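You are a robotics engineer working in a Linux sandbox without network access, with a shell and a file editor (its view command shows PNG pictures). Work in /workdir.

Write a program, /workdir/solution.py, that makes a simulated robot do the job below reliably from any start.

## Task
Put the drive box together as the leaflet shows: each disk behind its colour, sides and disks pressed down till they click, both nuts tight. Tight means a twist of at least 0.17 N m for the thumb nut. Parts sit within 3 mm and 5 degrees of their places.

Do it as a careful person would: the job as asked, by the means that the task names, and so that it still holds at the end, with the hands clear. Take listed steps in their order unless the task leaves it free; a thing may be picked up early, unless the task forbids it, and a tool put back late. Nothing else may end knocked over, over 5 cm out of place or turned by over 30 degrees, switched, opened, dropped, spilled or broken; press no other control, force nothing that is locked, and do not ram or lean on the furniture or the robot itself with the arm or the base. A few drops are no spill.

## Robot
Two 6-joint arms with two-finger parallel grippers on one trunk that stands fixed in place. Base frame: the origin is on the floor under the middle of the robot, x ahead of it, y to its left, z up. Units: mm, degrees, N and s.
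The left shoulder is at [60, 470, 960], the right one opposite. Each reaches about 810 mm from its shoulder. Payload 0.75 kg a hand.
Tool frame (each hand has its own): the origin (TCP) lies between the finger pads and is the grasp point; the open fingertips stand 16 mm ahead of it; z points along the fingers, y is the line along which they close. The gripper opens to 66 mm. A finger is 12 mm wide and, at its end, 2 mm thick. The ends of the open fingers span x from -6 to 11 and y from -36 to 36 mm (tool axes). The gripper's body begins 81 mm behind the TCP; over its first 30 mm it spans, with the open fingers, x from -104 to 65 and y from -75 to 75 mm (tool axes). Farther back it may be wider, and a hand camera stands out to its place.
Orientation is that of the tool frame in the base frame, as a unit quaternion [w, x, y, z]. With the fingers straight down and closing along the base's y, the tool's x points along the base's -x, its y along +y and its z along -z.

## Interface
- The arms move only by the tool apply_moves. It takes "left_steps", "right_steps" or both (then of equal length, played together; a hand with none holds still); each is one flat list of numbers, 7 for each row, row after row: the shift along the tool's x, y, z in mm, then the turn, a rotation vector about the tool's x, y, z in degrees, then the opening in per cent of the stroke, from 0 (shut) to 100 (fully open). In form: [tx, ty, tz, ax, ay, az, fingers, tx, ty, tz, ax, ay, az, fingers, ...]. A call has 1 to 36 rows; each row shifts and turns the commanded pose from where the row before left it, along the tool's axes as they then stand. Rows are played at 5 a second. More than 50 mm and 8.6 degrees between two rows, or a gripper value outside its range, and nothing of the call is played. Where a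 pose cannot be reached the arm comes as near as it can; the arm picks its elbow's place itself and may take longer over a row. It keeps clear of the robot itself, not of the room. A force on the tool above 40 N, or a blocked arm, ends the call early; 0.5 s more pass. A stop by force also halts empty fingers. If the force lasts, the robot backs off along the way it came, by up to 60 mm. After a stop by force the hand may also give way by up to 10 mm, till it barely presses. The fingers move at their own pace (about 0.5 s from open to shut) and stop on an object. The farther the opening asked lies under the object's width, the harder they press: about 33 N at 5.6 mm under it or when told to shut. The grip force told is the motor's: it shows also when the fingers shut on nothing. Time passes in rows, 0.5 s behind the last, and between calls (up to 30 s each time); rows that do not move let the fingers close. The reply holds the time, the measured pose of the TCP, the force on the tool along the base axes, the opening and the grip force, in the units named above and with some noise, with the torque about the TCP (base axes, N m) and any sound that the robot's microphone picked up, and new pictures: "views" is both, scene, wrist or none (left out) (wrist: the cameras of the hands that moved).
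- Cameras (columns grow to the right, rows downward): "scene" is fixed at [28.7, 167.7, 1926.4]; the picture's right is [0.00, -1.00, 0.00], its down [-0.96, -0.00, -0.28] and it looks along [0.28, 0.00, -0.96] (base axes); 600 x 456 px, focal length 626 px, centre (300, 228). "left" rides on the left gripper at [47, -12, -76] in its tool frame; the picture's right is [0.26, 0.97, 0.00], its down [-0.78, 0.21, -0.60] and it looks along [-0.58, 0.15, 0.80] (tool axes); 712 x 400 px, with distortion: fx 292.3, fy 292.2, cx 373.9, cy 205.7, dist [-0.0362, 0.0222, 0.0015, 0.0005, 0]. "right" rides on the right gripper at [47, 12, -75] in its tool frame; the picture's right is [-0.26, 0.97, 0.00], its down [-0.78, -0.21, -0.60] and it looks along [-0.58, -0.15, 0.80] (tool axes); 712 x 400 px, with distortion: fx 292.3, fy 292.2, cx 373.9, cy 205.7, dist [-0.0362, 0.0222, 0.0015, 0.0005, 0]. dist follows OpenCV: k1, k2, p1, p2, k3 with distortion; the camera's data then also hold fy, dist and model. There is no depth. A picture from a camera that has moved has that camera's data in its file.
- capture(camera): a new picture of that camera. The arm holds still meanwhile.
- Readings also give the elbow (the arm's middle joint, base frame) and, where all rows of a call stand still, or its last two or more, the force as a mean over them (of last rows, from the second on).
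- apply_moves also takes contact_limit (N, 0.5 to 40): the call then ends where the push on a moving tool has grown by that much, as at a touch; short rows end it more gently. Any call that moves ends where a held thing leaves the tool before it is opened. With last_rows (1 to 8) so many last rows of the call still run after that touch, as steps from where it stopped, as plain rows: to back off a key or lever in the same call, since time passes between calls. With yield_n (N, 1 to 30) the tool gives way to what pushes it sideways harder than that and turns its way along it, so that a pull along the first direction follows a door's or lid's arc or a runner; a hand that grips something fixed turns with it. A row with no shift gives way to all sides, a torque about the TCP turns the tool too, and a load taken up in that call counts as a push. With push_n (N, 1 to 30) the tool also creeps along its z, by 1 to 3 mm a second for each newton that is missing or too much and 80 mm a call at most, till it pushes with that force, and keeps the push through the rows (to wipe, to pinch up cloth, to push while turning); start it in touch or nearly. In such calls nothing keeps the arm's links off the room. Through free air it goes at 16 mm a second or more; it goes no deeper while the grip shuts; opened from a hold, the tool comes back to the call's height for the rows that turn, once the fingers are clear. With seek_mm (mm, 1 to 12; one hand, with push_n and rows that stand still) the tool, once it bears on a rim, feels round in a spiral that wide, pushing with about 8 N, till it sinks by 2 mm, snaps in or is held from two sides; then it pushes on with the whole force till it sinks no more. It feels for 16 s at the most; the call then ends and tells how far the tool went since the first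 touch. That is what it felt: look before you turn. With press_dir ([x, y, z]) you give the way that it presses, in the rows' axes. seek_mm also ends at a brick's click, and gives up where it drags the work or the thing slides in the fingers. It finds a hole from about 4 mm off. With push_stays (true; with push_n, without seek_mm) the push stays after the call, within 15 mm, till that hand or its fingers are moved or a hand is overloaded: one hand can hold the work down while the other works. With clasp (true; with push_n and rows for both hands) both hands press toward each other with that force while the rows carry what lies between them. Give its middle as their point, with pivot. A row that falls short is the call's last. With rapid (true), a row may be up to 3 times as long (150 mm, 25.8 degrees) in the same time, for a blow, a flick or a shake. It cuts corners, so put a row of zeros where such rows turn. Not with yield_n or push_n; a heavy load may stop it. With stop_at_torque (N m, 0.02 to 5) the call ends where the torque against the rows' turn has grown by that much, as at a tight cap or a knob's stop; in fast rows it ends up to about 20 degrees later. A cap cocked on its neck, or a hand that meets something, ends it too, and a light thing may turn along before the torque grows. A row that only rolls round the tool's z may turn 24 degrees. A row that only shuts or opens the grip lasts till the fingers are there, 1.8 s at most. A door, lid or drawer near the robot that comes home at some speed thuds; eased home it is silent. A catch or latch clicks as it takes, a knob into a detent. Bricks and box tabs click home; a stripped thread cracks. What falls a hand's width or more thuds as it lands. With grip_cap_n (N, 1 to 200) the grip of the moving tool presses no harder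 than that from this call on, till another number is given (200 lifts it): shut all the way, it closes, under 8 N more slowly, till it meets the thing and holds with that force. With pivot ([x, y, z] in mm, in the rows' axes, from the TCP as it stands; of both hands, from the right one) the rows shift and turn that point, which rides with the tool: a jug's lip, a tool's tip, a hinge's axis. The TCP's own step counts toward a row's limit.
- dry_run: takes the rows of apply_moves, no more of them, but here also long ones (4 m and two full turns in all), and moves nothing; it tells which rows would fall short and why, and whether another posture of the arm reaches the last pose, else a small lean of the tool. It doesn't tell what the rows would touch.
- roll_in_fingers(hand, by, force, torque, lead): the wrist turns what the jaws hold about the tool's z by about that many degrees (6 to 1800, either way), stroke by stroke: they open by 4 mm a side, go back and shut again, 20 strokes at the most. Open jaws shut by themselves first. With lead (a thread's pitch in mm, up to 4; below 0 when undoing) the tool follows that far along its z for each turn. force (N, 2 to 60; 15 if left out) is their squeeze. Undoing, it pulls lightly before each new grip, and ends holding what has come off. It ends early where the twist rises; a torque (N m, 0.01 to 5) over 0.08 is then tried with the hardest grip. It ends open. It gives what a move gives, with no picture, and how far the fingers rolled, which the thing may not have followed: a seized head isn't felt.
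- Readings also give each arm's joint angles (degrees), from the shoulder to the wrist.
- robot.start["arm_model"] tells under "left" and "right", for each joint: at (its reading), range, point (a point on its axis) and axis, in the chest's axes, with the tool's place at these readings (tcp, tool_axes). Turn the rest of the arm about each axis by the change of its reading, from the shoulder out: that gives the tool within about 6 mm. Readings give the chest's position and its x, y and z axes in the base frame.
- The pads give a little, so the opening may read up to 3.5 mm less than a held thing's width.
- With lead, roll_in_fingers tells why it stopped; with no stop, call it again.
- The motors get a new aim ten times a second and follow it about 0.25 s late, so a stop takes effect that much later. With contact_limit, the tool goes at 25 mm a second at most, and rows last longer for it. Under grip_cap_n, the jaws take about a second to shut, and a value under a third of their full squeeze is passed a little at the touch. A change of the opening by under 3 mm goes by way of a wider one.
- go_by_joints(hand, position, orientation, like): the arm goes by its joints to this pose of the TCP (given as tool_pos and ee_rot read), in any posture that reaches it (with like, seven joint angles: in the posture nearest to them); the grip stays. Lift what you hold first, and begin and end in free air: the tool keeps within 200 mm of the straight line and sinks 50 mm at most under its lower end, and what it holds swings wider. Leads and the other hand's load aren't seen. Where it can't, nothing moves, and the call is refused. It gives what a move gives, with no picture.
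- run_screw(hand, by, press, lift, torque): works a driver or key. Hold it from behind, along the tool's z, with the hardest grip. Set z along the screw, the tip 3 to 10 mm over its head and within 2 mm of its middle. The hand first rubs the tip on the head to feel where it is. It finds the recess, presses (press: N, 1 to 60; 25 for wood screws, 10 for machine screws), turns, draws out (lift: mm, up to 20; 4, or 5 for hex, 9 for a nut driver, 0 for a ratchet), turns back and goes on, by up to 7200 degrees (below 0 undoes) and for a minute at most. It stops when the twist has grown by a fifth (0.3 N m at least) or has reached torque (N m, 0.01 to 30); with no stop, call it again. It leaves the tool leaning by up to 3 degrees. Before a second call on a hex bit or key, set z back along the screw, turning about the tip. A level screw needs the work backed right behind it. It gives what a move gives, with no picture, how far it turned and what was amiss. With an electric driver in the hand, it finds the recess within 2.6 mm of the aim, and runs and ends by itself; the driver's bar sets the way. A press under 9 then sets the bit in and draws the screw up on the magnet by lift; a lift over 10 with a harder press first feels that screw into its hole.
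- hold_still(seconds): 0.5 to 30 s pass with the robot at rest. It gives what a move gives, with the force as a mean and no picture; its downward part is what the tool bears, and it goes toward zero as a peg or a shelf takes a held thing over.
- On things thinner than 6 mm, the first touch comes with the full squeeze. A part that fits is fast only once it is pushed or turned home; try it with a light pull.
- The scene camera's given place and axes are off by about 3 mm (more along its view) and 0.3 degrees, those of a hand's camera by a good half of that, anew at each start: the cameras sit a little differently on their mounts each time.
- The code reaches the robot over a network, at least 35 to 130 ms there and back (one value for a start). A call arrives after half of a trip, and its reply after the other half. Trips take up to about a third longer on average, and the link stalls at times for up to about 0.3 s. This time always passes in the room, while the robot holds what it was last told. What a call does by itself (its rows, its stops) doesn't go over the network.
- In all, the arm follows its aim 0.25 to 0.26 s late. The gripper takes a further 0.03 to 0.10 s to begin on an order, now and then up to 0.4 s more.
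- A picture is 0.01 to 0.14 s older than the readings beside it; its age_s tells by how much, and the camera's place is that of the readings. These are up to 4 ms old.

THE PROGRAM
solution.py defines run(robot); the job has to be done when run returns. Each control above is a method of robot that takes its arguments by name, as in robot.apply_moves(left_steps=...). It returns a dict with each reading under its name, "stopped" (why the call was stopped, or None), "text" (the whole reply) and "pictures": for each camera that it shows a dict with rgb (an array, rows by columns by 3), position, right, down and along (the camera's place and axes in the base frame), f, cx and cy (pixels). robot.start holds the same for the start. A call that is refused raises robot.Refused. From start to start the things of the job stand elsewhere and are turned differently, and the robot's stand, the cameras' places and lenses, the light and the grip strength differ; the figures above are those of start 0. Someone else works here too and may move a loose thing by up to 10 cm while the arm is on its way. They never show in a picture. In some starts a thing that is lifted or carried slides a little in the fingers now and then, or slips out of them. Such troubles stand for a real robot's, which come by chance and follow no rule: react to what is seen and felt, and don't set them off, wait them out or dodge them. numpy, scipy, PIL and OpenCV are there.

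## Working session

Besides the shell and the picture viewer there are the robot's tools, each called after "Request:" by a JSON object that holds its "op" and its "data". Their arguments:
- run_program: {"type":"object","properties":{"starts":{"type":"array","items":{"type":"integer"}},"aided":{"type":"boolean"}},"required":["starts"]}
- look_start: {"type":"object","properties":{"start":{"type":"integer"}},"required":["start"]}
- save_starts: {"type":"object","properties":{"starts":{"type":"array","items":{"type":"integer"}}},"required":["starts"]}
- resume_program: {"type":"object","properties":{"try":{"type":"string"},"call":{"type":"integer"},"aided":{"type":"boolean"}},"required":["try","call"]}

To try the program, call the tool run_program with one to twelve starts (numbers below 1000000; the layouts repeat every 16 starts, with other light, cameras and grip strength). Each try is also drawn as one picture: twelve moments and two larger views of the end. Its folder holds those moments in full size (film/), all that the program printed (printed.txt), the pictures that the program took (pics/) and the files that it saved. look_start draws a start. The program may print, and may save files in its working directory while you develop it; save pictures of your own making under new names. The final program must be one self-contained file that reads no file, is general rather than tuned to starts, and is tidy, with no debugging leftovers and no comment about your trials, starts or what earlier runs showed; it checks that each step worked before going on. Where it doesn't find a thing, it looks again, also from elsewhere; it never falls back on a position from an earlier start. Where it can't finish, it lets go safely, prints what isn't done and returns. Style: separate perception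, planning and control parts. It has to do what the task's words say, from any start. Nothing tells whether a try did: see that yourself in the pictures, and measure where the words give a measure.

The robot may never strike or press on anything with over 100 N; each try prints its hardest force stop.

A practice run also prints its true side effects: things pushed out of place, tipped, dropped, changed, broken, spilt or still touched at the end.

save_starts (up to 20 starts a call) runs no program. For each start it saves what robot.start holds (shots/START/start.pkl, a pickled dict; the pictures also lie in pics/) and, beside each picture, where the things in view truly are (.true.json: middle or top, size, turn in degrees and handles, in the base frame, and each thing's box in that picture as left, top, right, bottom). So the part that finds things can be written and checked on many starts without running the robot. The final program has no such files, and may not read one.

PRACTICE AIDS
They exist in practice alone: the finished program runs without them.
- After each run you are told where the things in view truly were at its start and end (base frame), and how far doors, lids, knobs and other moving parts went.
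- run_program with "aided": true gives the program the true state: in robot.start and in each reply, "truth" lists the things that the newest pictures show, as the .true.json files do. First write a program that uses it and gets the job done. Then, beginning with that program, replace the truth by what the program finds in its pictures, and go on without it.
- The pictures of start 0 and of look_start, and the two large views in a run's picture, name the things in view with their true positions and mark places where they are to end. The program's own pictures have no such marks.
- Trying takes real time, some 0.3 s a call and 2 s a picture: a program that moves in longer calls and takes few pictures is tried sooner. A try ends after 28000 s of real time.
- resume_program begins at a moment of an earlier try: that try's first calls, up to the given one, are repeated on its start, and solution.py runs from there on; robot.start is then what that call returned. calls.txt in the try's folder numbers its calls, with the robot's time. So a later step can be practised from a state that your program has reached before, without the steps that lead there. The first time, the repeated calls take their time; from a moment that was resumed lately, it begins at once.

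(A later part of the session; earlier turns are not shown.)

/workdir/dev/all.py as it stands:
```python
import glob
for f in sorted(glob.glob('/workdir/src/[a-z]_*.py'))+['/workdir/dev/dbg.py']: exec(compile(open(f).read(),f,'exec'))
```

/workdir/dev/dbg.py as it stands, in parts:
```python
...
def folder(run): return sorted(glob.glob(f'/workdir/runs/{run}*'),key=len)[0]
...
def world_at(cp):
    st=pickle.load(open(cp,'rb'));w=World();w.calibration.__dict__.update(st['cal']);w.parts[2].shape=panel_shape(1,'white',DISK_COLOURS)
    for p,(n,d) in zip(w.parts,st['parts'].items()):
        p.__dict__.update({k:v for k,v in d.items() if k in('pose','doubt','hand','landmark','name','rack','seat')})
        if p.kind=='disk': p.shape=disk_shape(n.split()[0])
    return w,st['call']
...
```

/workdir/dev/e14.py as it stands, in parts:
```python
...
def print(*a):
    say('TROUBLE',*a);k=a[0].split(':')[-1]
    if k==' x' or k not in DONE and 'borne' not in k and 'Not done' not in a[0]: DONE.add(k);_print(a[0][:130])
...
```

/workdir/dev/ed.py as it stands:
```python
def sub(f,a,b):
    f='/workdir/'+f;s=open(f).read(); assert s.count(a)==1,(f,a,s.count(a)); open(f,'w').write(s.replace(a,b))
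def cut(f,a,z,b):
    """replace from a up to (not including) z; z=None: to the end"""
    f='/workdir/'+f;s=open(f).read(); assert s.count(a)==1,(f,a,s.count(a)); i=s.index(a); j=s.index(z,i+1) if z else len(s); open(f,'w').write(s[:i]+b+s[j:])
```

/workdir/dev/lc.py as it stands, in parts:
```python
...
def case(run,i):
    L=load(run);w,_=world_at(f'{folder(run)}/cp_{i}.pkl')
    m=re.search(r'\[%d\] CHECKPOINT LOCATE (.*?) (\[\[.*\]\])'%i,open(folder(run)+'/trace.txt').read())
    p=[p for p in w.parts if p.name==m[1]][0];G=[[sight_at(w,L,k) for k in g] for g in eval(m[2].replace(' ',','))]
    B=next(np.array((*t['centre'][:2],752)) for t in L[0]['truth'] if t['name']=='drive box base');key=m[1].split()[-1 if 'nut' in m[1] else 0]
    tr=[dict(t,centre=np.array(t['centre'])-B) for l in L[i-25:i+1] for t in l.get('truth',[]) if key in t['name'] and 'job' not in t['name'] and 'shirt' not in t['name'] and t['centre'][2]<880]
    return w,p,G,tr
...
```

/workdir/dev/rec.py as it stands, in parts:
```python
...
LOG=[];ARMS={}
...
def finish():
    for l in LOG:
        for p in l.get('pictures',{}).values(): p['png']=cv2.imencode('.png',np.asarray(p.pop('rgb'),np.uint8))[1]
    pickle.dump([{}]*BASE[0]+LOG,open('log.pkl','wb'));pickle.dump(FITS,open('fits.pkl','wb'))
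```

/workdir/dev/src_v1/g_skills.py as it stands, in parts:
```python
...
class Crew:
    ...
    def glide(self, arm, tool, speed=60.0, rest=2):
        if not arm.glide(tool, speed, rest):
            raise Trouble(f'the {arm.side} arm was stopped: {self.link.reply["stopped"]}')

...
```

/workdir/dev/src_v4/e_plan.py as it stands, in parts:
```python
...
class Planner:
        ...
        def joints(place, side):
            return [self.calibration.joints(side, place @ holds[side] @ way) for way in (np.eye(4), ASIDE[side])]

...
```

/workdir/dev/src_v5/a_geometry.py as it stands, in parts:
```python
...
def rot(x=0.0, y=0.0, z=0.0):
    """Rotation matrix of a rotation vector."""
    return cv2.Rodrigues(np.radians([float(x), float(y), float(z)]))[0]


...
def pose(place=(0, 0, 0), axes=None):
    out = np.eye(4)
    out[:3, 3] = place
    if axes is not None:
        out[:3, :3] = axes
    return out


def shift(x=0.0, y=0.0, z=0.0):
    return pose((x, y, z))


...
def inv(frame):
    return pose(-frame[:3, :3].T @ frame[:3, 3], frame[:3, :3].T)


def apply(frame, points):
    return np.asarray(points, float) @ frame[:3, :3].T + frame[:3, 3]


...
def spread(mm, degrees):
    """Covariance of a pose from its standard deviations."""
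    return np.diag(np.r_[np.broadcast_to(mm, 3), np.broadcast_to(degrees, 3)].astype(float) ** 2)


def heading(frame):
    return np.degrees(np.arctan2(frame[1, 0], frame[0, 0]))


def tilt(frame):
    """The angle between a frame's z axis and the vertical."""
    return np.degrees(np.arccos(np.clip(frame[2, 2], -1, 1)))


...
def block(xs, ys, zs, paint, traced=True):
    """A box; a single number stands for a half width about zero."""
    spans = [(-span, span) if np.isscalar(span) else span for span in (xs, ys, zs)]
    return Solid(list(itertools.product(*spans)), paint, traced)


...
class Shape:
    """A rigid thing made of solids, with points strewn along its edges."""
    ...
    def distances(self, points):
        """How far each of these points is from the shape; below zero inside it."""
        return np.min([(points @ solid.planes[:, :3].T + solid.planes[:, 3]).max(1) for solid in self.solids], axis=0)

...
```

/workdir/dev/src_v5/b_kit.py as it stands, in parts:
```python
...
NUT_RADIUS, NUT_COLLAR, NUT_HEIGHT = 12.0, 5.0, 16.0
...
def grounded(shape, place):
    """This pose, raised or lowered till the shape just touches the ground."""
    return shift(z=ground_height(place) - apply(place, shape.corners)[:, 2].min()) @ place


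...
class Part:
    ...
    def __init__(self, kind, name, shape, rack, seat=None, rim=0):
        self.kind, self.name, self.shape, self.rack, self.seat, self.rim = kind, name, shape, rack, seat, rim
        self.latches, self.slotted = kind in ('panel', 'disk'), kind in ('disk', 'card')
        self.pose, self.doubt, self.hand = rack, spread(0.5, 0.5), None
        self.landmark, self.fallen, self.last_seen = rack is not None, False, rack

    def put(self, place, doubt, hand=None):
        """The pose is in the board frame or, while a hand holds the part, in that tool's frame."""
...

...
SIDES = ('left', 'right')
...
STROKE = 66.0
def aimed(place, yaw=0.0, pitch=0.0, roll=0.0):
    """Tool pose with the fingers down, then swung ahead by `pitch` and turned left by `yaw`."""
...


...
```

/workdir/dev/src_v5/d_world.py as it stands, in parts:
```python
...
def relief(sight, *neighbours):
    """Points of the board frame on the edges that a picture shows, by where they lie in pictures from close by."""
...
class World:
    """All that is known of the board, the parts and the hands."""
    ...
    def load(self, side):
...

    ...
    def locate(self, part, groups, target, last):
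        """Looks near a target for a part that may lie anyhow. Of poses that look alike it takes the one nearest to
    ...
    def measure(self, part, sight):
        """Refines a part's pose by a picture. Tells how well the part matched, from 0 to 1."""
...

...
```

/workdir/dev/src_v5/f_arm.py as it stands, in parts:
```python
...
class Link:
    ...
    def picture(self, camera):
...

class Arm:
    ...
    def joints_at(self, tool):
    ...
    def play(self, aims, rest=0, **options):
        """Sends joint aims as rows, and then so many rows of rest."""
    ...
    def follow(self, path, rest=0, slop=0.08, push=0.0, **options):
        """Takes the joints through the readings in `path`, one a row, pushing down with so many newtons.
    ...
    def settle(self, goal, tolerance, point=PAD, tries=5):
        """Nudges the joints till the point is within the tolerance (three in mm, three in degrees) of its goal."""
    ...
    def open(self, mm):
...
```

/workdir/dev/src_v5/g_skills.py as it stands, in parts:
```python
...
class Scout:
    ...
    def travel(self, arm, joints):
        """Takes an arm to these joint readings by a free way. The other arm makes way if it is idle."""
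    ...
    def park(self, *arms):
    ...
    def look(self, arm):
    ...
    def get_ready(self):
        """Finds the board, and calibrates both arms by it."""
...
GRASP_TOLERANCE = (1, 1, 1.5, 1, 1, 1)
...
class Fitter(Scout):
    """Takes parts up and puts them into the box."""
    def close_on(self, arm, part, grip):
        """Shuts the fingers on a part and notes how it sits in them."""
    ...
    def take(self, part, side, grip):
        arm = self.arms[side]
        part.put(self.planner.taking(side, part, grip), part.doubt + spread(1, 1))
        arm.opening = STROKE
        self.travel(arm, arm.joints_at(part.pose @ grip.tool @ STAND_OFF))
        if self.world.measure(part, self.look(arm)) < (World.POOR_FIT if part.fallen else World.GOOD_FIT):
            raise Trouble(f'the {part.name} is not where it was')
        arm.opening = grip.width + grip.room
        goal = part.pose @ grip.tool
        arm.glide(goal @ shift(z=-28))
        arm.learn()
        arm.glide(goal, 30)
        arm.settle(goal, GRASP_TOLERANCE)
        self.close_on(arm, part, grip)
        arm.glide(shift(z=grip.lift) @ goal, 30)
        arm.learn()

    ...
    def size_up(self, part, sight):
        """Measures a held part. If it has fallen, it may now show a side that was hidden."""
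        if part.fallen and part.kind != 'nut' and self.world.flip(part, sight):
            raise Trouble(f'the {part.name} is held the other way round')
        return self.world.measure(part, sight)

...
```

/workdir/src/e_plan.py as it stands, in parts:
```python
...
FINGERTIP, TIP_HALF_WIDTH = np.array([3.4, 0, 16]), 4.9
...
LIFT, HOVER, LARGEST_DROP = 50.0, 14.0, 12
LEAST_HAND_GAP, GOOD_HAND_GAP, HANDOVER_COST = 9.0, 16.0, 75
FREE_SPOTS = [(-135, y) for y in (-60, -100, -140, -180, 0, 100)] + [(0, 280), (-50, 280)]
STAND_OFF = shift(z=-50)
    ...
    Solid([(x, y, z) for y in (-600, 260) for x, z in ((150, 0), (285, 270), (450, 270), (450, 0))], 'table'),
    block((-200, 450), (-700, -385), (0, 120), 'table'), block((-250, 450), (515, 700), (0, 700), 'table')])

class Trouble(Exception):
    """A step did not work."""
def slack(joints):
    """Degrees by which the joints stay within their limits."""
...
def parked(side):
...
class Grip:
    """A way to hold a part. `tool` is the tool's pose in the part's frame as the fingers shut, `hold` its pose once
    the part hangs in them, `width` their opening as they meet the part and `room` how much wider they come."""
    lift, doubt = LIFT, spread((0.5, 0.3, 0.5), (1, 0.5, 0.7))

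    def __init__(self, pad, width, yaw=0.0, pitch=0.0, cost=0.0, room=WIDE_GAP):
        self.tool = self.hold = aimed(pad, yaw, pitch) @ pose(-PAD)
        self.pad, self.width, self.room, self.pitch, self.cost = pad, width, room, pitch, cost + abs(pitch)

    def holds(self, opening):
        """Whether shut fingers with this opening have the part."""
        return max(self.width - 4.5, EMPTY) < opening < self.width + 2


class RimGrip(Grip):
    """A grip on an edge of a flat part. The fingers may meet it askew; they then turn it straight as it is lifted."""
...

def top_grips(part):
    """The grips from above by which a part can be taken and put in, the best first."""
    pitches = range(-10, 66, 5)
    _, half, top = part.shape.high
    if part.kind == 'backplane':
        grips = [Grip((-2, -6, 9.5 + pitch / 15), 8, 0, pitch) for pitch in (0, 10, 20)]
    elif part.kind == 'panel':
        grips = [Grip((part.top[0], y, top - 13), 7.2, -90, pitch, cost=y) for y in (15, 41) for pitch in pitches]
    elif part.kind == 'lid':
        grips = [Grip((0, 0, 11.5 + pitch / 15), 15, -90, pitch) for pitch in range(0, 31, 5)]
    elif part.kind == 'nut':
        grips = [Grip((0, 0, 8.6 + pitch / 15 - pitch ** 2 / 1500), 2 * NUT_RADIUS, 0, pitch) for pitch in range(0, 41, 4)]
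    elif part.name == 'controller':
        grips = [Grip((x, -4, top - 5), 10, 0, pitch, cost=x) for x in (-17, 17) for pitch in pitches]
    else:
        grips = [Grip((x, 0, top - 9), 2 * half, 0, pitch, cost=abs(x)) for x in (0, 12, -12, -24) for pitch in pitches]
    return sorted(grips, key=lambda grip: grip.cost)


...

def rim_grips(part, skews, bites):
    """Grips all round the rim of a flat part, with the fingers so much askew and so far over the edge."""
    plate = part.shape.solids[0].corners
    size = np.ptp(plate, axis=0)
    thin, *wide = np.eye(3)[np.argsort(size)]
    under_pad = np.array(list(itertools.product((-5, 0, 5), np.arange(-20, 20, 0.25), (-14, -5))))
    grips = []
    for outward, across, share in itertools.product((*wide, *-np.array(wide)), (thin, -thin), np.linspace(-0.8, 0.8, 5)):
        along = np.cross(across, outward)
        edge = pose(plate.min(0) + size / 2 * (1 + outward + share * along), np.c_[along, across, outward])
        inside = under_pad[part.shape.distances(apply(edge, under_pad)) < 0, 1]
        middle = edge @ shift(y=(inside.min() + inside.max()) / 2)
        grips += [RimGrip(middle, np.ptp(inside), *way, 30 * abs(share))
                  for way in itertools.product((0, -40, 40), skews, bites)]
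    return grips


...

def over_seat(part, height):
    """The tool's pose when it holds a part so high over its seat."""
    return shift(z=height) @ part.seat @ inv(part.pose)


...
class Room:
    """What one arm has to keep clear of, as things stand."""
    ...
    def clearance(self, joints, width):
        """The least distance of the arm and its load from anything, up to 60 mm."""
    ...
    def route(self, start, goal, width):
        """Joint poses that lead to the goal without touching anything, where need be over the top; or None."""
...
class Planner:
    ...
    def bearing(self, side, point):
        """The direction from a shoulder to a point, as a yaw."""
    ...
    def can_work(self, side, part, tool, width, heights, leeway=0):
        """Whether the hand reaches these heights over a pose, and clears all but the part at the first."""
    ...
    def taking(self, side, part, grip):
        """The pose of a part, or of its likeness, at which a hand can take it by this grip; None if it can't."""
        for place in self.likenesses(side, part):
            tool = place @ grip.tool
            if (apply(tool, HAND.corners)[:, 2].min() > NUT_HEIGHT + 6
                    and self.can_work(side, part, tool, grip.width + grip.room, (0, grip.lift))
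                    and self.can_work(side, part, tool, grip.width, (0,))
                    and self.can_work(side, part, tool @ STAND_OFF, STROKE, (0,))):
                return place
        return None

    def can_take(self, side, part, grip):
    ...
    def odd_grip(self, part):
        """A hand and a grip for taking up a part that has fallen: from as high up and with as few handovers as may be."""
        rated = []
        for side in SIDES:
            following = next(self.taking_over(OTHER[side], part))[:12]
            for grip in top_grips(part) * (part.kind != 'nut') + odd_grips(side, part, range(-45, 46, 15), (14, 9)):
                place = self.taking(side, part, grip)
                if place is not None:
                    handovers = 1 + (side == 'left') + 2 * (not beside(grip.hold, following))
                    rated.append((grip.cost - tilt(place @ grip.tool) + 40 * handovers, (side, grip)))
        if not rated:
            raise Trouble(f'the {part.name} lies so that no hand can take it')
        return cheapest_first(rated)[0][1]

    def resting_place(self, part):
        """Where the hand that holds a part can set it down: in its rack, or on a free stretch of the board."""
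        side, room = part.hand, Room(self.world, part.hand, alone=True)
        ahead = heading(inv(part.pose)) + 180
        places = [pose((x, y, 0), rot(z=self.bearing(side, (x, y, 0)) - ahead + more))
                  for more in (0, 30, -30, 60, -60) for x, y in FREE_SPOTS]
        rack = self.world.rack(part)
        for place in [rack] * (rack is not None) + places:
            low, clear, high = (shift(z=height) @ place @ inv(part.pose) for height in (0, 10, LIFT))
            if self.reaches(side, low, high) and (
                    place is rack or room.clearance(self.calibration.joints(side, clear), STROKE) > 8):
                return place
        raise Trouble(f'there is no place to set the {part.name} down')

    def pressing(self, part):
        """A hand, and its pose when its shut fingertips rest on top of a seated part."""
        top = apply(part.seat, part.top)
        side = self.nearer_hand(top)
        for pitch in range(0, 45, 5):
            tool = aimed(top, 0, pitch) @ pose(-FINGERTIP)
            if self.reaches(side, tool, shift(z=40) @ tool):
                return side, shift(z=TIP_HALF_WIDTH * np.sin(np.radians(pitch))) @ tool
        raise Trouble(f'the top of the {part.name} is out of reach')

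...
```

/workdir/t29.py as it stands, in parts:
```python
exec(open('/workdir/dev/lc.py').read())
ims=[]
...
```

```bash
cd /workdir; cat dev/vf.py | head -30; python3 dev/vf.py 028_start539 0.8 2 r327 r393 r444 r438 2>&1 | tail -3; python3 - <<'E'
import pickle
for s in (539,533,537,541,550):
    L=pickle.load(open(f'/workdir/runs/028_start{s}/log.pkl','rb'))
    seen={}
    for l in L:
        for t in l.get('truth',[]): seen[t['name']]=t
    print(s,[(k,[round(x) for x in t['centre']],t.get('tilt'),round(t.get('yaw',0))) for k,t in seen.items() if any(w in k for w in('nut','controller','fan','base'))])
print([(k,[round(x) for x in t['centre']],t.get('size')) for k,t in seen.items() if not any(w in k for w in('nut','controller','fan','disk','panel','filter','lid','backp'))])
E
```

```text
# vf.py run scale cols call[:crop] ... ; prefix call with r for raw (no overlay)
exec(open('/workdir/dev/all.py').read())
L=load(sys.argv[1]);F=pickle.load(open(folder(sys.argv[1])+'/fits.pkl','rb'));ims=[]
for f in sys.argv[4:]:
    crop=None
    if ':' in f: f,crop=f.split(':');crop=list(map(int,crop.split(',')))
    raw=f[0]=='r';i=int(f.lstrip('r'));cam=list(L[i]['pictures'])[0];v=View(L[i]['pictures'][cam])
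    fs=[x for x in F if x['call']==i and not raw]
    ims.append(overlay(v,[(x['points'],x['found'],(0,255,0) if k==0 else (255,255,0)) for k,x in enumerate(fs)],float(sys.argv[2]),cam!='scene',f'{i} {cam} '+' '.join('%.2f'%x['score'] for x in fs),crop))
tile(ims,int(sys.argv[3]))
539 [('fan cassette', [331, -161, 802], 0, -90), ('controller card', [235, -176, 756], 88, 146), ('thumb nut', [240, -119, 760], 0, -95), ('drive box base', [370, 125, 821], 0, -90)]
533 [('fan cassette', [480, -161, 802], 0, -90), ('controller card', [558, -79, 777], 84, 0), ('thumb nut', [406, -117, 760], 0, -175), ('drive box base', [520, 125, 821], 0, -90)]
537 [('fan cassette', [515, -187, 755], 90, 90), ('controller card', [470, 123, 824], 0, -90), ('thumb nut', [354, -66, 760], 0, 29), ('drive box base', [470, 175, 821], 0, -90)]
541 [('fan cassette', [446, -149, 755], 93, 90), ('controller card', [470, 173, 824], 1, -90), ('thumb nut', [340, -20, 760], 0, -90), ('drive box base', [470, 225, 821], 0, -90)]
550 [('fan cassette', [375, -231, 757], 101, 90), ('controller card', [420, 73, 824], 0, -90), ('thumb nut', [312, -109, 760], 0, -88), ('drive box base', [420, 125, 821], 0, -90)]
[('drive box base', [420, 125, 821], [224.0, 104.0, 137.0]), ('blue job board', [405, 125, 762], [680.0, 320.0, 44.0]), ('drive box leaflet', [711, 28, 873], [420.0, 193.0, 265.0]), ('blue staff t-shirt', [627, -365, 784], None)]
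```

View /workdir/pics/a.png

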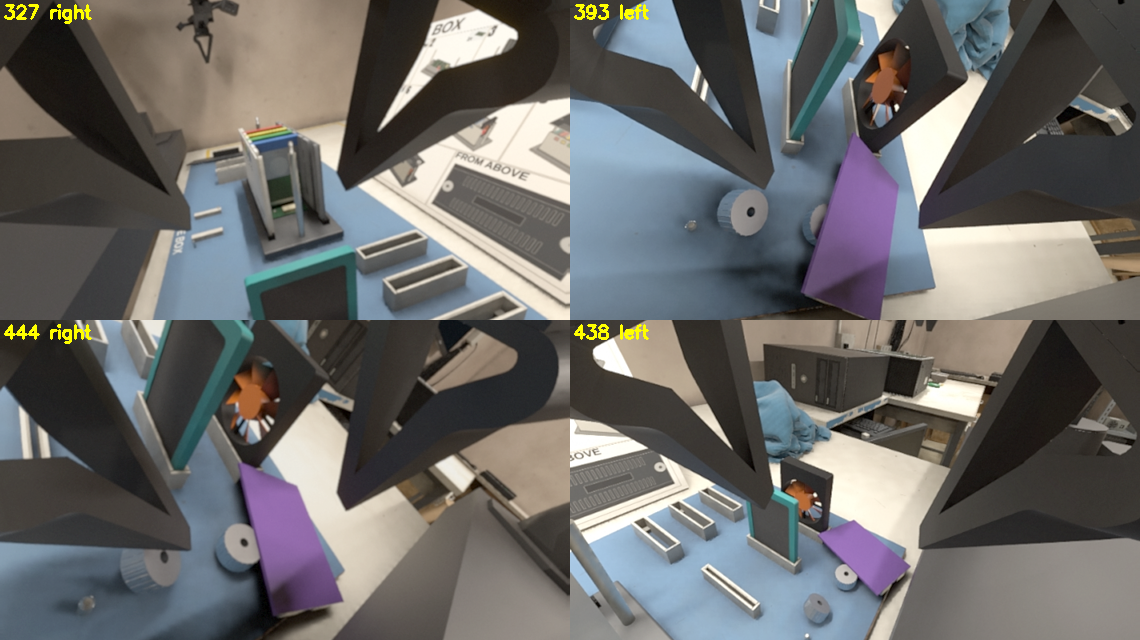

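```bash
cd /workdir; python3 - <<'E'
exec(open('/workdir/dev/ed.py').read())
sub('src/b_kit.py',"""kind in ('disk', 'card')
""","""kind in ('disk', 'card')
        self.plain_back = kind in ('backplane', 'panel') or name == 'controller'
""")
sub('src/g_skills.py',"""If it has fallen, it may now show a side that was hidden.\"\"\"
        if part.fallen and part.kind != 'nut' and""","""If it has fallen on its face, it only now shows which way round it is.\"\"\"
        if part.fallen and part.plain_back and""")
sub('src/g_skills.py',"< (World.POOR_FIT if part.fallen else World.GOOD_FIT):","< World.GOOD_FIT and not isinstance(grip, RimGrip):")
cut('src/e_plan.py','    def resting_place','    def pressing','''    def resting_place(self, part):
        """Where a hand can set its load down: in its rack, or on a free stretch of the board, upright if may be."""
        side, room = part.hand, Room(self.world, part.hand, alone=True)
        spots = [(spot, self.bearing(side, spot) + more) for more in (0, 30, -30, 60, -60) for spot in FREE_SPOTS]
        places = [pose(spot, rot(z=yaw + 180 - heading(inv(part.pose)))) for spot, yaw in spots]
        places += [grounded(part.shape, aimed(spot, yaw) @ part.pose) for spot, yaw in spots]
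        rack, width = self.world.rack(part), self.world.width[side]
        for place in [rack] * (rack is not None) + places:
            tool = place @ inv(part.pose)
            low, high = (self.calibration.joints(side, shift(z=height) @ tool) for height in (10, LIFT))
            if (self.can_work(side, part, tool, width, (2, LIFT)) and (place is rack or room.clearance(low, STROKE) > 8)
                    and room.route(self.world.joints[side], high, width)):
                return place
        raise Trouble(f'there is no place to set the {part.name} down')

''')
sub('src/e_plan.py',"FREE_SPOTS = [(-135, y) for y in (-60, -100, -140, -180, 0, 100)] + [(0, 280), (-50, 280)]","FREE_SPOTS = [(-135, y, 0) for y in (-60, -100, -140, -180, 0, 100)] + [(0, 280, 0), (-50, 280, 0)]")
E
cat > dev/e15.py <<'E'

def run(robot):
    LOG.append(dict(robot.start))
    try:
        c=Fitter(robot);c.get_ready();c.park(c.arms['left']);a=c.arms['right']
        fan=[p for p in c.world.parts if p.name=='fan'][0]
        for depth in (12,25):
            corner=apply(fan.pose,(-34.85,0,100))
            opts=[aimed(corner,0,45,r)@shift(z=depth)@pose(-FINGERTIP) for r in (90,-90)]
            goal=max(opts,key=lambda T:slack(a.joints_at(T)));print('slack',slack(a.joints_at(goal)))
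            a.opening=66;c.travel(a,a.joints_at(goal@STAND_OFF));c.world.measure(fan,c.look(a))
            a.glide(goal,30);a.settle(goal,GRASP_TOLERANCE);a.open(0);print('shut',a.width);a.open(0);print('shut',a.width)
            try: a.glide(shift(z=8)@goal,10)
            except Trouble as t: print(t)
            a.play([],rest=10);c.link.picture('right');print('lifted',a.width,[t['centre'] for t in c.link.reply['truth'] if 'fan' in t['name']])
            a.glide(goal,10);a.open(66);a.glide(goal@STAND_OFF)
    except Exception: traceback.print_exc()
    finally: finish()
E
sh dev/mk.sh e15
```

```text
(no output)
```

Request:
{"op": "run_program", "data": {"starts": [2], "aided": true}}

```text
start 2: the program ran to its end; ended at 112 s after 61 calls; force stops 0; side effects: none; picture: runs/029_start2/film.png
truly, at the start (base frame, mm): backplane board middle [350.0, 125.0, 764.0], turned -90.0 degrees; fan cassette middle [430.0, -161.0, 802.0], turned -90.0 degrees; dust filter middle [430.0, -101.0, 802.0], turned -90.0 degrees; controller card middle [430.0, -47.0, 802.0], turned -90.0 degrees; drive box lid middle [524.0, 484.0, 761.0], turned -105.0 degrees; front side panel middle [465.0, 327.0, 807.0], turned 0.0 degrees; rear side panel middle [465.0, 278.0, 807.0], turned 0.0 degrees; red disk drive middle [550.0, -119.0, 805.0], turned -90.0 degrees; yellow disk drive middle [550.0, -35.0, 805.0], turned -90.0 degrees; green disk drive middle [550.0, -161.0, 805.0], turned -90.0 degrees; blue disk drive middle [550.0, -77.0, 805.0], turned -90.0 degrees; thumb nut middle [332.0, -61.0, 760.0], turned -56.0 degrees; thumb nut middle [333.0, -134.0, 760.0], turned 150.0 degrees; drive box base middle [470.0, 125.0, 821.0], turned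 -90.0 degrees; blue job board middle [455.0, 125.0, 762.0], turned -90.0 degrees
truly, at the end (base frame, mm): backplane board middle [350.0, 125.0, 764.0], turned -90.0 degrees; fan cassette middle [431.0, -161.0, 802.0], turned -90.0 degrees; dust filter middle [430.0, -101.0, 802.0], turned -90.0 degrees; controller card middle [430.0, -48.0, 802.0], turned -90.0 degrees; drive box lid middle [524.0, 484.0, 761.0], turned -105.0 degrees; front side panel middle [465.0, 327.0, 807.0], turned 0.0 degrees; rear side panel middle [465.0, 278.0, 807.0], turned 0.0 degrees; red disk drive middle [550.0, -119.0, 805.0], turned -90.0 degrees; yellow disk drive middle [550.0, -35.0, 805.0], turned -90.0 degrees; green disk drive middle [550.0, -161.0, 805.0], turned -90.0 degrees; blue disk drive middle [550.0, -77.0, 805.0], turned -90.0 degrees; thumb nut middle [332.0, -61.0, 760.0], turned -56.0 degrees; thumb nut middle [334.0, -134.0, 760.0], turned 150.0 degrees; drive box base middle [470.0, 125.0, 821.0], turned -90.0 degrees; blue job board middle [455.0, 125.0, 762.0], turned -90.0 degrees; blue staff t-shirt middle [677.0, -366.0, 784.0], its own corners (two of the hem, then the upper outer ends) [[583.0, -373.0, 743.0], [687.0, -347.0, 742.0], [596.0, -494.0, 752.0], [608.0, -306.0, 741.0]], the middle of its top edge [787.0, -397.0, 745.0], 12% lying open
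slack 21.829430566802515
shut 13.1
shut 12.8
the right arm was stopped: stopped in row 4 (right hand): the held thing left the tool; the commanded pose is now the measured one
lifted 0.0 [[430.0, -161.0, 802.0]]
slack 20.744008435505584
shut 16.7
shut 16.7
the right arm was stopped: stopped in row 5 (right hand): the held thing left the tool; the commanded pose is now the measured one
lifted 0.0 [[431.0, -162.0, 802.0]]
```

```bash
cd /workdir; cat dev/t24.py | head -30; cat dev/lc.py; for s in 533 537 541 550; do grep -E "LOCATE" runs/028_start$s/trace.txt | tail -2 | cut -c1-150; done
```

```text
exec(open('/workdir/dev/all.py').read())
import re
def case(run,i):
    L=load(run);w,_=world_at(f'{folder(run)}/cp_{i}.pkl')
    m=re.search(r'\[%d\] CHECKPOINT LOCATE (.*?) (\[\[.*\]\])'%i,open(folder(run)+'/trace.txt').read())
    p=[p for p in w.parts if p.name==m[1]][0];G=[[sight_at(w,L,k) for k in g] for g in eval(m[2].replace(' ',','))]
    B=next(np.array((*t['centre'][:2],752)) for t in L[0]['truth'] if t['name']=='drive box base');key=m[1].split()[-1 if 'nut' in m[1] else 0]
    tr=[dict(t,centre=np.array(t['centre'])-B) for l in L[i-25:i+1] for t in l.get('truth',[]) if key in t['name'] and 'job' not in t['name'] and 'shirt' not in t['name'] and t['centre'][2]<880]
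    return w,p,G,tr
def crop(s,c,r=62,n=300,sets=()):
    P=apply(s.frame,c);u,v=s.view.pixels(P[None])[0];h=r*292/P[2];sc=n/2/h
    im=overlay(s.view,sets,sc,flip=False);return cv2.getRectSubPix(im,(n,n),(float(u*sc),float(v*sc)))[::-1,::-1]
[570] CHECKPOINT LOCATE controller [[543 545 547] [550 552 554] [557 559 561] [566 568 570]] 1095.7 [524.73 130.19 751.77   0.69]
[570] LOCATED [(1.1 [38.0 -204.0 25.0] 96) (0.42 [105.0 -242.0 13.0] 87) (0.22 [-69.0 -254.0 10.0] 86)]
[744] CHECKPOINT LOCATE fan [[716 718 720] [723 725 727] [731 733 735] [740 742 744]] 1453.0 [466.11 174.83 751.73  -0.08]
[744] LOCATED [(0.96 [45.0 -362.0 3.0] 90) (0.29 [125.0 -457.0 40.0] 169) (0.26 [162.0 -424.0 61.0] 152)]
[656] CHECKPOINT LOCATE fan [[629 631 633] [636 638 640] [643 645 647] [652 654 656]] 1244.5 [467.54 222.5  752.17  -0.13]
[656] LOCATED [(0.95 [-24.0 -374.0 3.0] 93) (0.37 [120.0 -468.0 23.0] 89) (0.11 [-79.0 -260.0 11.0] 94)]
[673] CHECKPOINT LOCATE fan [[645 647 649] [652 654 656] [660 662 664] [669 671 673]] 1337.0 [422.2  125.12 751.75  -0.02]
[673] LOCATED [(0.88 [-45.0 -356.0 5.0] 101) (0.42 [73.0 -293.0 9.0] 91) (-0.15 [-64.0 -235.0 10.0] 97)]cat: dev/t24.py: No such file or directory
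```

```bash
cd /workdir; cat > dev/t30.py <<'E'
exec(open('/workdir/dev/lc.py').read())
import time
for run,i in (('028_start533',570),('028_start537',744),('028_start541',656),('028_start550',673),('028_start539',438)):
    w,p,G,tr=case(run,i)
    fn=f'/tmp/pose_{run}.pkl'
    try: P,pts=pickle.load(open(fn,'rb'))
    except Exception:
        c=tr[-1]['centre']*(1,1,0);w.locate(p,G,c,p.rack);P,pts=p.pose,np.vstack([relief(*g) for g in G]);pickle.dump((P,pts),open(fn,'wb'))
    p.put(P,spread(1,1));pl=Planner(w)
    print(run,p.name,apply(P,p.shape.solids[0].corners).round().astype(int).tolist())
    K0=KEEP_OUT
    for name,K in (('keep',K0),('free',Shape([s for k,s in enumerate(K0.solids) if k!=3]))):
        KEEP_OUT=K
        for bite in (9,6,4):
            ok=[]
            for side in SIDES:
                for g in rim_grips(p,(-60,-45,-30,-15,0,15,30,45,60),(bite,)):
                    g.room=max(g.room,3)
                    if pl.can_take(side,p,g): ok.append((side[0],apply(P@g.tool,FINGERTIP).round().astype(int).tolist(),round(tilt(P@g.tool))))
            print('  ',name,bite,len(ok),ok[:3])
    KEEP_OUT=K0
E
time python3 dev/t30.py
```

```text
028_start533 controller [[98, -195, 34], [9, -151, 25], [98, -195, 36], [9, -151, 27], [68, -258, 31], [-22, -214, 21], [67, -258, 33], [-22, -214, 23]]
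   keep 9 0 []
   keep 6 2 [('l', [0, -186, 22], 129), ('r', [57, -245, 28], 151)]
   keep 4 2 [('l', [-2, -185, 23], 129), ('r', [61, -248, 30], 147)]
   free 9 0 []
   free 6 2 [('l', [0, -186, 22], 129), ('r', [57, -245, 28], 151)]
   free 4 3 [('l', [-2, -185, 23], 129), ('r', [57, -247, 29], 151), ('r', [61, -248, 30], 147)]
028_start537 fan [[-5, -395, -12], [95, -395, -12], [-5, -398, 3], [95, -398, 3], [-5, -327, 3], [95, -326, 3], [-5, -330, 18], [95, -330, 18]]
   keep 9 0 []
   keep 6 0 []
   keep 4 0 []
   free 9 0 []
   free 6 0 []
   free 4 1 [('r', [8, -373, -1], 156)]
028_start541 fan [[-84, -386, -7], [9, -423, -12], [-84, -388, 8], [9, -425, 3], [-57, -322, 3], [35, -359, -2], [-58, -324, 18], [35, -361, 12]]
   keep 9 0 []
   keep 6 0 []
   keep 4 0 []
   free 9 0 []
   free 6 5 [('r', [32, -375, 0], 158), ('r', [32, -375, 0], 158), ('r', [-61, -372, 0], 157)]
   free 4 14 [('l', [-70, -378, 1], 142), ('l', [-70, -378, 1], 142), ('r', [31, -373, 1], 158)]
028_start550 fan [[-80, -305, 7], [-80, -403, -12], [-80, -308, 22], [-80, -406, 3], [-10, -305, 7], [-10, -403, -12], [-10, -308, 22], [-10, -406, 3]]
   keep 9 0 []
   keep 6 0 []
   keep 4 0 []
   free 9 0 []
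   free 6 8 [('r', [-30, -355, 3], 149), ('r', [-25, -368, 0], 156), ('r', [-25, -342, 5], 142)]
   free 4 8 [('r', [-28, -355, 3], 149), ('r', [-23, -366, 1], 156), ('r', [-23, -344, 6], 142)]
028_start539 controller [[-188, -308, 4], [-92, -336, 7], [-188, -308, 6], [-92, -336, 9], [-169, -241, 16], [-73, -270, 19], [-169, -242, 18], [-73, -270, 21]]
   keep 9 6 [('l', [-142, -259, 13], 145), ('l', [-124, -267, 12], 160), ('l', [-96, -272, 14], 155)]
   keep 6 8 [('l', [-142, -256, 14], 145), ('l', [-123, -264, 14], 160), ('l', [-122, -262, 15], 145)]
   keep 4 8 [('l', [-141, -255, 15], 145), ('l', [-122, -261, 15], 160), ('l', [-122, -260, 16], 145)]
   free 9 6 [('l', [-142, -259, 13], 145), ('l', [-124, -267, 12], 160), ('l', [-96, -272, 14], 155)]
   free 6 8 [('l', [-142, -256, 14], 145), ('l', [-123, -264, 14], 160), ('l', [-122, -262, 15], 145)]
   free 4 8 [('l', [-141, -255, 15], 145), ('l', [-122, -261, 15], 160), ('l', [-122, -260, 16], 145)]
real	5m15.320s
user	5m30.190s
sys	0m9.880s
```

```bash
cd /workdir; python3 - <<'E'
import json,glob,numpy as np
for s in list(range(16))+list(range(200,206)):
    T=json.load(open(glob.glob(f'shots/{s}/**/*scene*.true.json',recursive=True)[0]));T=T if isinstance(T,list) else T.get('things',T)
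    B=np.array([t['centre'] for t in T if t['name']=='drive box base'][0])*(1,1,0)
    out=[]
    for t in T:
        if not any(w in t['name'] for w in('nut','controller','fan','disk','panel','filter','lid','backp','base','job','leaflet')):
            out.append((t['name'],(np.array(t['centre'])-B).round().astype(int).tolist()))
    print(s,out)
E
python3 - <<'E'
import cv2,glob,numpy as np
ims=[cv2.resize(cv2.imread(glob.glob(f'/workdir/shots/{s}/**/*scene*.png',recursive=True)[0])[60:330,200:600],None,fx=.9,fy=.9) for s in (0,3,5,8,11,13)]
cv2.imwrite('/workdir/pics/a.png',np.vstack([np.hstack(ims[:3]),np.hstack(ims[3:])]))
E
```

```text
0 []
1 []
2 []
3 []
4 []
5 []
6 []
7 []
8 []
9 []
10 []
11 []
12 []
13 [('blue staff t-shirt', [207, -490, 784])]
14 []
15 []
200 []
201 []
202 []
203 []
204 []
205 []
```

View /workdir/pics/a.png

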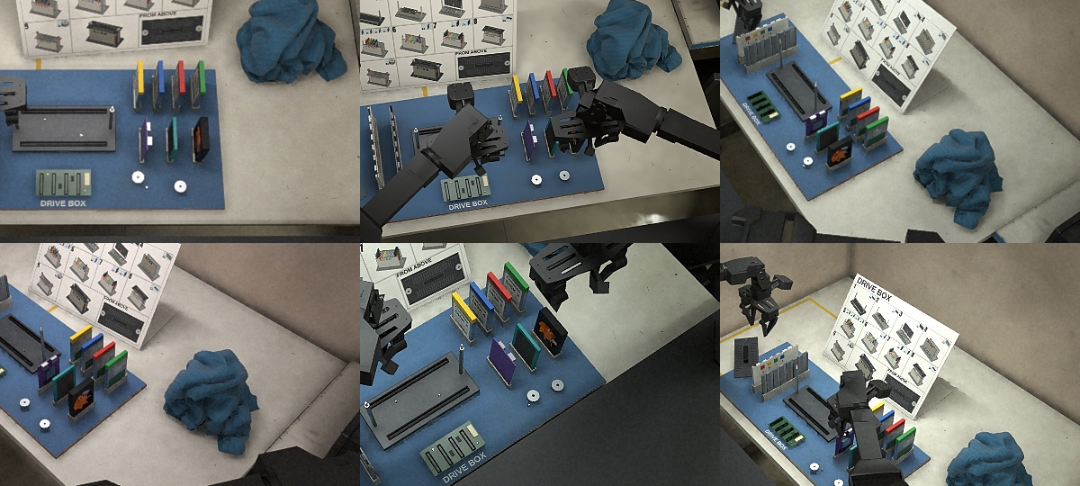

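```bash
cd /workdir; python3 - <<'E'
exec(open('/workdir/dev/ed.py').read())
sub('src/e_plan.py',"block((-200, 450), (-700, -385), (0, 120), 'table')","block((90, 450), (-700, -385), (0, 120), 'table')")
sub('src/e_plan.py','''    """A way to hold a part. `tool` is the tool's pose in the part's frame as the fingers shut, `hold` its pose once
    the part hangs in them, `width` their opening as they meet the part and `room` how much wider they come."""
    lift, doubt = LIFT, spread((0.5, 0.3, 0.5), (1, 0.5, 0.7))
''','''    """A way to hold a part. `tool` is the tool's pose in the part's frame as it gets there, `way` are its further
    poses till the fingers shut, and `hold` is its pose once the part hangs in them. `width` is their opening as they
    meet the part, and `room` how much wider they come."""
    way, lift, doubt = (), LIFT, spread((0.5, 0.3, 0.5), (1, 0.5, 0.7))
''')
sub('src/e_plan.py','''def top_grips(part):''','''class Scoop(RimGrip):
    """A grip on a part with hardly any room under it: a fingertip slides under the edge and levers the part up about
    its far edge, `span` away, till it lies along the fingers."""
    SHORT, BEYOND, BITE, MORE_BITE = 4.0, 3.0, 3.5, 12.0

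    def __init__(self, edge, thickness, span, skew, cost):
        super().__init__(edge @ shift(z=self.SHORT), thickness, 0, skew, self.BITE, cost)
        inward, up, along = -edge[:3, 2], np.sign(skew) * edge[:3, 1], self.tool[:3, 2]
        self.tool, self.width, self.room = self.tool @ shift(y=4 * np.sign(skew)), self.width + 8, 0
        self.hold = self.hold @ shift(z=self.SHORT + self.MORE_BITE)
        self.way = [pose(mm * inward) @ self.tool for mm in np.linspace(0, self.SHORT + self.BEYOND, 5)]
        under = self.way[-1]
        for share in np.linspace(0, 1, 20):
            angle = np.radians(abs(skew) - 8) * share
            arc = span * (np.sin(angle) * up + (1 - np.cos(angle)) * inward)
            self.way.append(pose(arc + self.MORE_BITE * share ** 3 * along) @ under)


def top_grips(part):''')
cut('src/e_plan.py','def rim_grips','def over_seat','''def rim_places(part):
    """Places all round the rim of a flat part: a frame with z pointing outward and y across the part, the part's
    thickness there, the way to its far edge, and a cost."""
    plate = part.shape.solids[0].corners
    size = np.ptp(plate, axis=0)
    thin, *wide = np.eye(3)[np.argsort(size)]
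    under_pad = np.array(list(itertools.product((-5, 0, 5), np.arange(-20, 20, 0.25), (-14, -5))))
    for outward, across in itertools.product((*wide, *-np.array(wide)), (thin, -thin)):
        along = np.cross(across, outward)
        for share in np.linspace(-0.8, 0.8, 5):
            edge = pose(plate.min(0) + size / 2 * (1 + outward + share * along), np.c_[along, across, outward])
            inside = under_pad[part.shape.distances(apply(edge, under_pad)) < 0, 1]
            yield edge @ shift(y=(inside.min() + inside.max()) / 2), np.ptp(inside), abs(size @ outward), 30 * abs(share)


def odd_grips(side, part, skews=(0,), bites=(14,)):
    """Grips from all sides, for a part that has fallen. On a nut, the two hands' fingers stand crosswise."""
    if part.kind != 'nut':
        return [RimGrip(edge, thickness, *way, cost) for edge, thickness, _, cost in rim_places(part)
                for way in itertools.product((0, -40, 40), skews, bites)]
    return [Grip((0, 0, 6 if abs(pitch) > 125 else 10.3), 2 * NUT_RADIUS, yaw, pitch, -abs(pitch), room=8)
            for pitch in range(-165, 181, 15) for yaw in ((0, 180) if side == 'left' else (90, -90))]


def fetching_grips(side, part):
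    """All the grips by which a part that has fallen might be taken up."""
    if part.kind == 'nut':
        return odd_grips(side, part)
    scoops = [Scoop(edge, thickness, span, skew, cost)
              for edge, thickness, span, cost in rim_places(part) for skew in (-60, -45, 45, 60)]
    return top_grips(part) + odd_grips(side, part, range(-45, 46, 15), (14, 9)) + scoops


''')
sub('src/e_plan.py',"for grip in top_grips(part) * (part.kind != 'nut') + odd_grips(side, part, range(-45, 46, 15), (14, 9)):","for grip in fetching_grips(side, part):")
sub('src/e_plan.py',"""                    and self.can_work(side, part, tool, grip.width, (0,))
""","""                    and self.can_work(side, part, place @ (grip.tool, *grip.way)[-1], grip.width, (0, grip.lift))
""")
sub('src/e_plan.py',"grip.width + grip.room, (0, grip.lift))","grip.width + grip.room, (0,))")
sub('src/g_skills.py',"""        self.close_on(arm, part, grip)
        arm.glide(shift(z=grip.lift)""","""        if grip.way:
            *way, goal = (part.pose @ tool for tool in grip.way)
            arm.follow([arm.joints_at(tool) for tool in (*way, goal)])
            part.pose = goal @ inv(grip.tool)
        self.close_on(arm, part, grip)
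        arm.glide(shift(z=grip.lift)""")
sub('src/e_plan.py',"    SHORT, BEYOND, BITE, MORE_BITE = 4.0, 3.0, 3.5, 12.0\n","    SHORT, BEYOND, BITE, MORE_BITE = 4.0, 3.0, 3.5, 12.0\n    lift = LIFT\n")
E
cat > dev/t31.py <<'E'
exec(open('/workdir/dev/lc.py').read())
for run,i in (('028_start533',570),('028_start537',744),('028_start541',656),('028_start550',673)):
    w,_=world_at(f'{folder(run)}/cp_{i}.pkl');p=[p for p in w.parts if p.name==('controller' if '533' in run else 'fan')][0]
    for s in SIDES: w.joints[s]=parked(s);w.width[s]=66
    P,pts=pickle.load(open(f'/tmp/pose_{run}.pkl','rb'));p.put(P,spread(1,1));pl=Planner(w)
    for side in SIDES:
        for g in fetching_grips(side,p):
            if g.way and pl.can_take(side,p,g):
                lo=lambda T:min((apply(P@T,FINGERTIP+(0,s*g.width/2,0)) for s in(1,-1)),key=lambda x:x[2]).round().tolist()
                print(run,side,round(g.cost),round(g.width),lo(g.tool),lo(g.way[4]),lo(g.way[-1]),round(tilt(P@g.tool)))
E
time python3 dev/t31.py
```

```text
028_start533 left 92 14 [-8.0, -182.0, 21.0] [-1.0, -185.0, 21.0] [19.0, -197.0, 75.0] 129
028_start533 right 176 17 [58.0, -255.0, 27.0] [61.0, -249.0, 28.0] [70.0, -220.0, 74.0] 147
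028_start541 right 176 43 [-83.0, -378.0, -8.0] [-77.0, -381.0, -9.0] [-36.0, -408.0, 57.0] 152
028_start541 right 164 43 [-78.0, -366.0, -6.0] [-71.0, -368.0, -7.0] [-30.0, -395.0, 58.0] 152
028_start541 right 152 43 [-73.0, -353.0, -5.0] [-66.0, -355.0, -5.0] [-25.0, -382.0, 60.0] 152
028_start541 right 92 32 [-72.0, -353.0, -4.0] [-65.0, -356.0, -4.0] [-39.0, -374.0, 45.0] 138
real	0m4.999s
user	0m4.736s
sys	0m0.112s
```

```bash
cd /workdir; cat > dev/t31.py <<'E'
exec(open('/workdir/dev/lc.py').read())
for run,i in (('028_start537',744),('028_start550',673)):
    w,_=world_at(f'{folder(run)}/cp_{i}.pkl');p=[p for p in w.parts if p.name==('controller' if '533' in run else 'fan')][0]
    for s in SIDES: w.joints[s]=parked(s);w.width[s]=66
    P,pts=pickle.load(open(f'/tmp/pose_{run}.pkl','rb'));p.put(P,spread(1,1));pl=Planner(w)
    for side in ['right']:
        R=Room(w,side,ignore=p,alone=True)
        for g in fetching_grips(side,p):
            if g.way and tilt(P@g.tool)>100:
                lo=lambda T:min((apply(P@T,FINGERTIP+(0,s*g.width/2,0)) for s in(1,-1)),key=lambda x:x[2]).round().tolist()
                J=[w.calibration.joints(side,T) for T in (P@g.tool,P@g.tool@STAND_OFF,P@g.way[-1],shift(z=g.lift)@P@g.way[-1])]
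                if slack(J[0])>-10 and R.clearance(J[0],g.width)>-1: print(run,side,round(g.cost),lo(g.tool),round(tilt(P@g.tool)),[round(slack(j)) for j in J],[round(float(R.clearance(j,wd)),1) for j,wd in zip(J,(g.width,66,g.width))])
E
time python3 dev/t31.py
```

```text
028_start537 right 164 [65.0, -324.0, 1.0] 162 [-1, -6, 12, 15] [0.2, 17.6, 0.1]
028_start537 right 152 [45.0, -324.0, 1.0] 162 [5, 6, 16, 20] [0.1, 20.1, 12.3]
028_start537 right 104 [25.0, -325.0, 1.0] 147 [-7, -15, 6, 10] [0.0, 17.5, 26.5]
028_start537 right 164 [25.0, -324.0, 1.0] 162 [9, 11, 19, 23] [0.1, 20.1, 14.7]
028_start537 right 116 [5.0, -325.0, 1.0] 147 [0, -15, 10, 14] [0.0, 16.2, 26.5]
028_start537 right 176 [5.0, -324.0, 1.0] 162 [13, 15, 22, 27] [0.1, 24.8, 24.7]
028_start537 right 176 [5.0, -324.0, 1.0] 162 [12, 13, 21, 26] [0.1, 24.8, 35.2]
028_start537 right 116 [5.0, -325.0, 1.0] 147 [-2, -15, 9, 13] [0.0, 15.2, 26.5]
028_start537 right 164 [25.0, -324.0, 1.0] 162 [8, 9, 18, 22] [0.1, 20.9, 33.8]
028_start537 right 152 [45.0, -324.0, 1.0] 162 [3, 3, 15, 18] [0.1, 20.1, 13.8]
028_start537 right 104 [-7.0, -347.0, -4.0] 134 [8, 9, 2, 1] [1.6, 17.2, 37.2]
028_start537 right 164 [-8.0, -347.0, -4.0] 148 [-9, -7, 2, 9] [1.9, 29.1, 11.7]
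028_start537 right 92 [-7.0, -360.0, -7.0] 134 [8, 9, 1, 0] [3.0, 19.9, 37.1]
028_start537 right 152 [-8.0, -360.0, -7.0] 148 [-8, -9, 0, 8] [2.9, 29.1, 7.1]
028_start537 right 104 [-7.0, -374.0, -10.0] 134 [8, 9, 1, -1] [0.0, 22.8, 37.1]
028_start537 right 164 [-7.0, -374.0, -10.0] 148 [-10, -13, -1, 6] [-0.1, 35.7, 7.0]
028_start537 right 164 [-7.0, -374.0, -10.0] 148 [-9, -7, 0, 7] [-0.1, 36.6, 7.0]
028_start537 right 104 [-7.0, -374.0, -10.0] 134 [8, 9, 1, 0] [0.0, 22.8, 37.1]
028_start537 right 152 [-8.0, -360.0, -7.0] 148 [-8, -5, 1, 8] [2.9, 29.6, 7.1]
028_start537 right 92 [-7.0, -360.0, -7.0] 134 [8, 9, 1, 1] [3.0, 21.2, 37.1]
028_start537 right 164 [-8.0, -347.0, -4.0] 148 [-6, -3, 3, 10] [1.8, 29.1, 11.7]
028_start537 right 104 [-7.0, -347.0, -4.0] 134 [7, 9, 2, 2] [1.5, 17.2, 37.2]
028_start550 right 92 [-8.0, -354.0, -4.0] 134 [8, 5, 17, 21] [4.2, -22.1, 2.4]
028_start550 right 104 [-8.0, -334.0, -1.0] 134 [7, 3, 16, 20] [-1.0, -17.9, 17.4]
028_start550 right 116 [-9.0, -314.0, 3.0] 134 [5, 1, 15, 19] [1.0, -9.5, 26.3]
028_start550 right 176 [-8.0, -314.0, 3.0] 149 [18, 20, 30, 35] [0.8, 14.0, 30.6]
028_start550 right 176 [-8.0, -314.0, 3.0] 149 [19, 20, 30, 35] [0.8, 12.2, 30.1]
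028_start550 right 116 [-81.0, -314.0, 3.0] 134 [19, 20, 15, 13] [0.6, 9.2, 21.3]
028_start550 right 176 [-82.0, -314.0, 2.0] 148 [0, 2, -1, -11] [0.4, 28.4, 29.4]
028_start550 right 92 [-81.0, -354.0, -5.0] 134 [21, 18, 15, 11] [4.9, 9.3, 25.9]
028_start550 right 152 [-82.0, -354.0, -5.0] 148 [-1, -1, -5, -10] [4.8, 28.4, 35.1]
028_start550 right 104 [-81.0, -373.0, -9.0] 134 [21, 15, 16, 11] [1.1, 7.2, 32.6]
028_start550 right 164 [-82.0, -373.0, -9.0] 148 [-1, -2, -7, -8] [1.0, 28.4, 36.6]
028_start550 right 164 [-82.0, -373.0, -9.0] 148 [-1, -2, -6, -1] [1.0, 28.4, 37.7]
028_start550 right 104 [-81.0, -373.0, -9.0] 134 [22, 16, 16, 11] [1.1, 8.0, 34.1]
028_start550 right 152 [-82.0, -354.0, -5.0] 148 [-1, 0, -4, 1] [4.8, 28.4, 35.1]
028_start550 right 92 [-81.0, -354.0, -5.0] 134 [21, 19, 15, 12] [4.9, 9.2, 25.9]
028_start550 right 176 [-82.0, -314.0, 2.0] 148 [0, 3, 0, 6] [0.4, 29.2, 30.9]
028_start550 right 116 [-81.0, -314.0, 3.0] 134 [19, 20, 15, 14] [0.6, 9.2, 26.0]
028_start550 right 116 [-17.0, -303.0, 5.0] 146 [14, 14, 25, 30] [-0.4, 25.7, 44.4]
028_start550 right 104 [-31.0, -303.0, 5.0] 146 [16, 16, 27, 31] [-0.3, 25.6, 44.4]
028_start550 right 92 [-45.0, -303.0, 5.0] 146 [18, 18, 28, 32] [-0.3, 25.5, 44.3]
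028_start550 right 104 [-59.0, -303.0, 5.0] 146 [19, 19, 30, 33] [-0.3, 25.5, 44.3]
028_start550 right 104 [-59.0, -303.0, 5.0] 146 [18, 19, 29, 32] [-0.3, 25.5, 44.2]
028_start550 right 92 [-45.0, -303.0, 5.0] 146 [17, 17, 27, 31] [-0.3, 25.5, 44.3]
028_start550 right 104 [-31.0, -303.0, 5.0] 146 [15, 15, 26, 31] [-0.3, 25.6, 44.3]
028_start550 right 116 [-17.0, -303.0, 5.0] 146 [14, 13, 24, 29] [-0.4, 25.6, 44.4]
real	0m2.615s
user	0m2.592s
sys	0m0.076s
```

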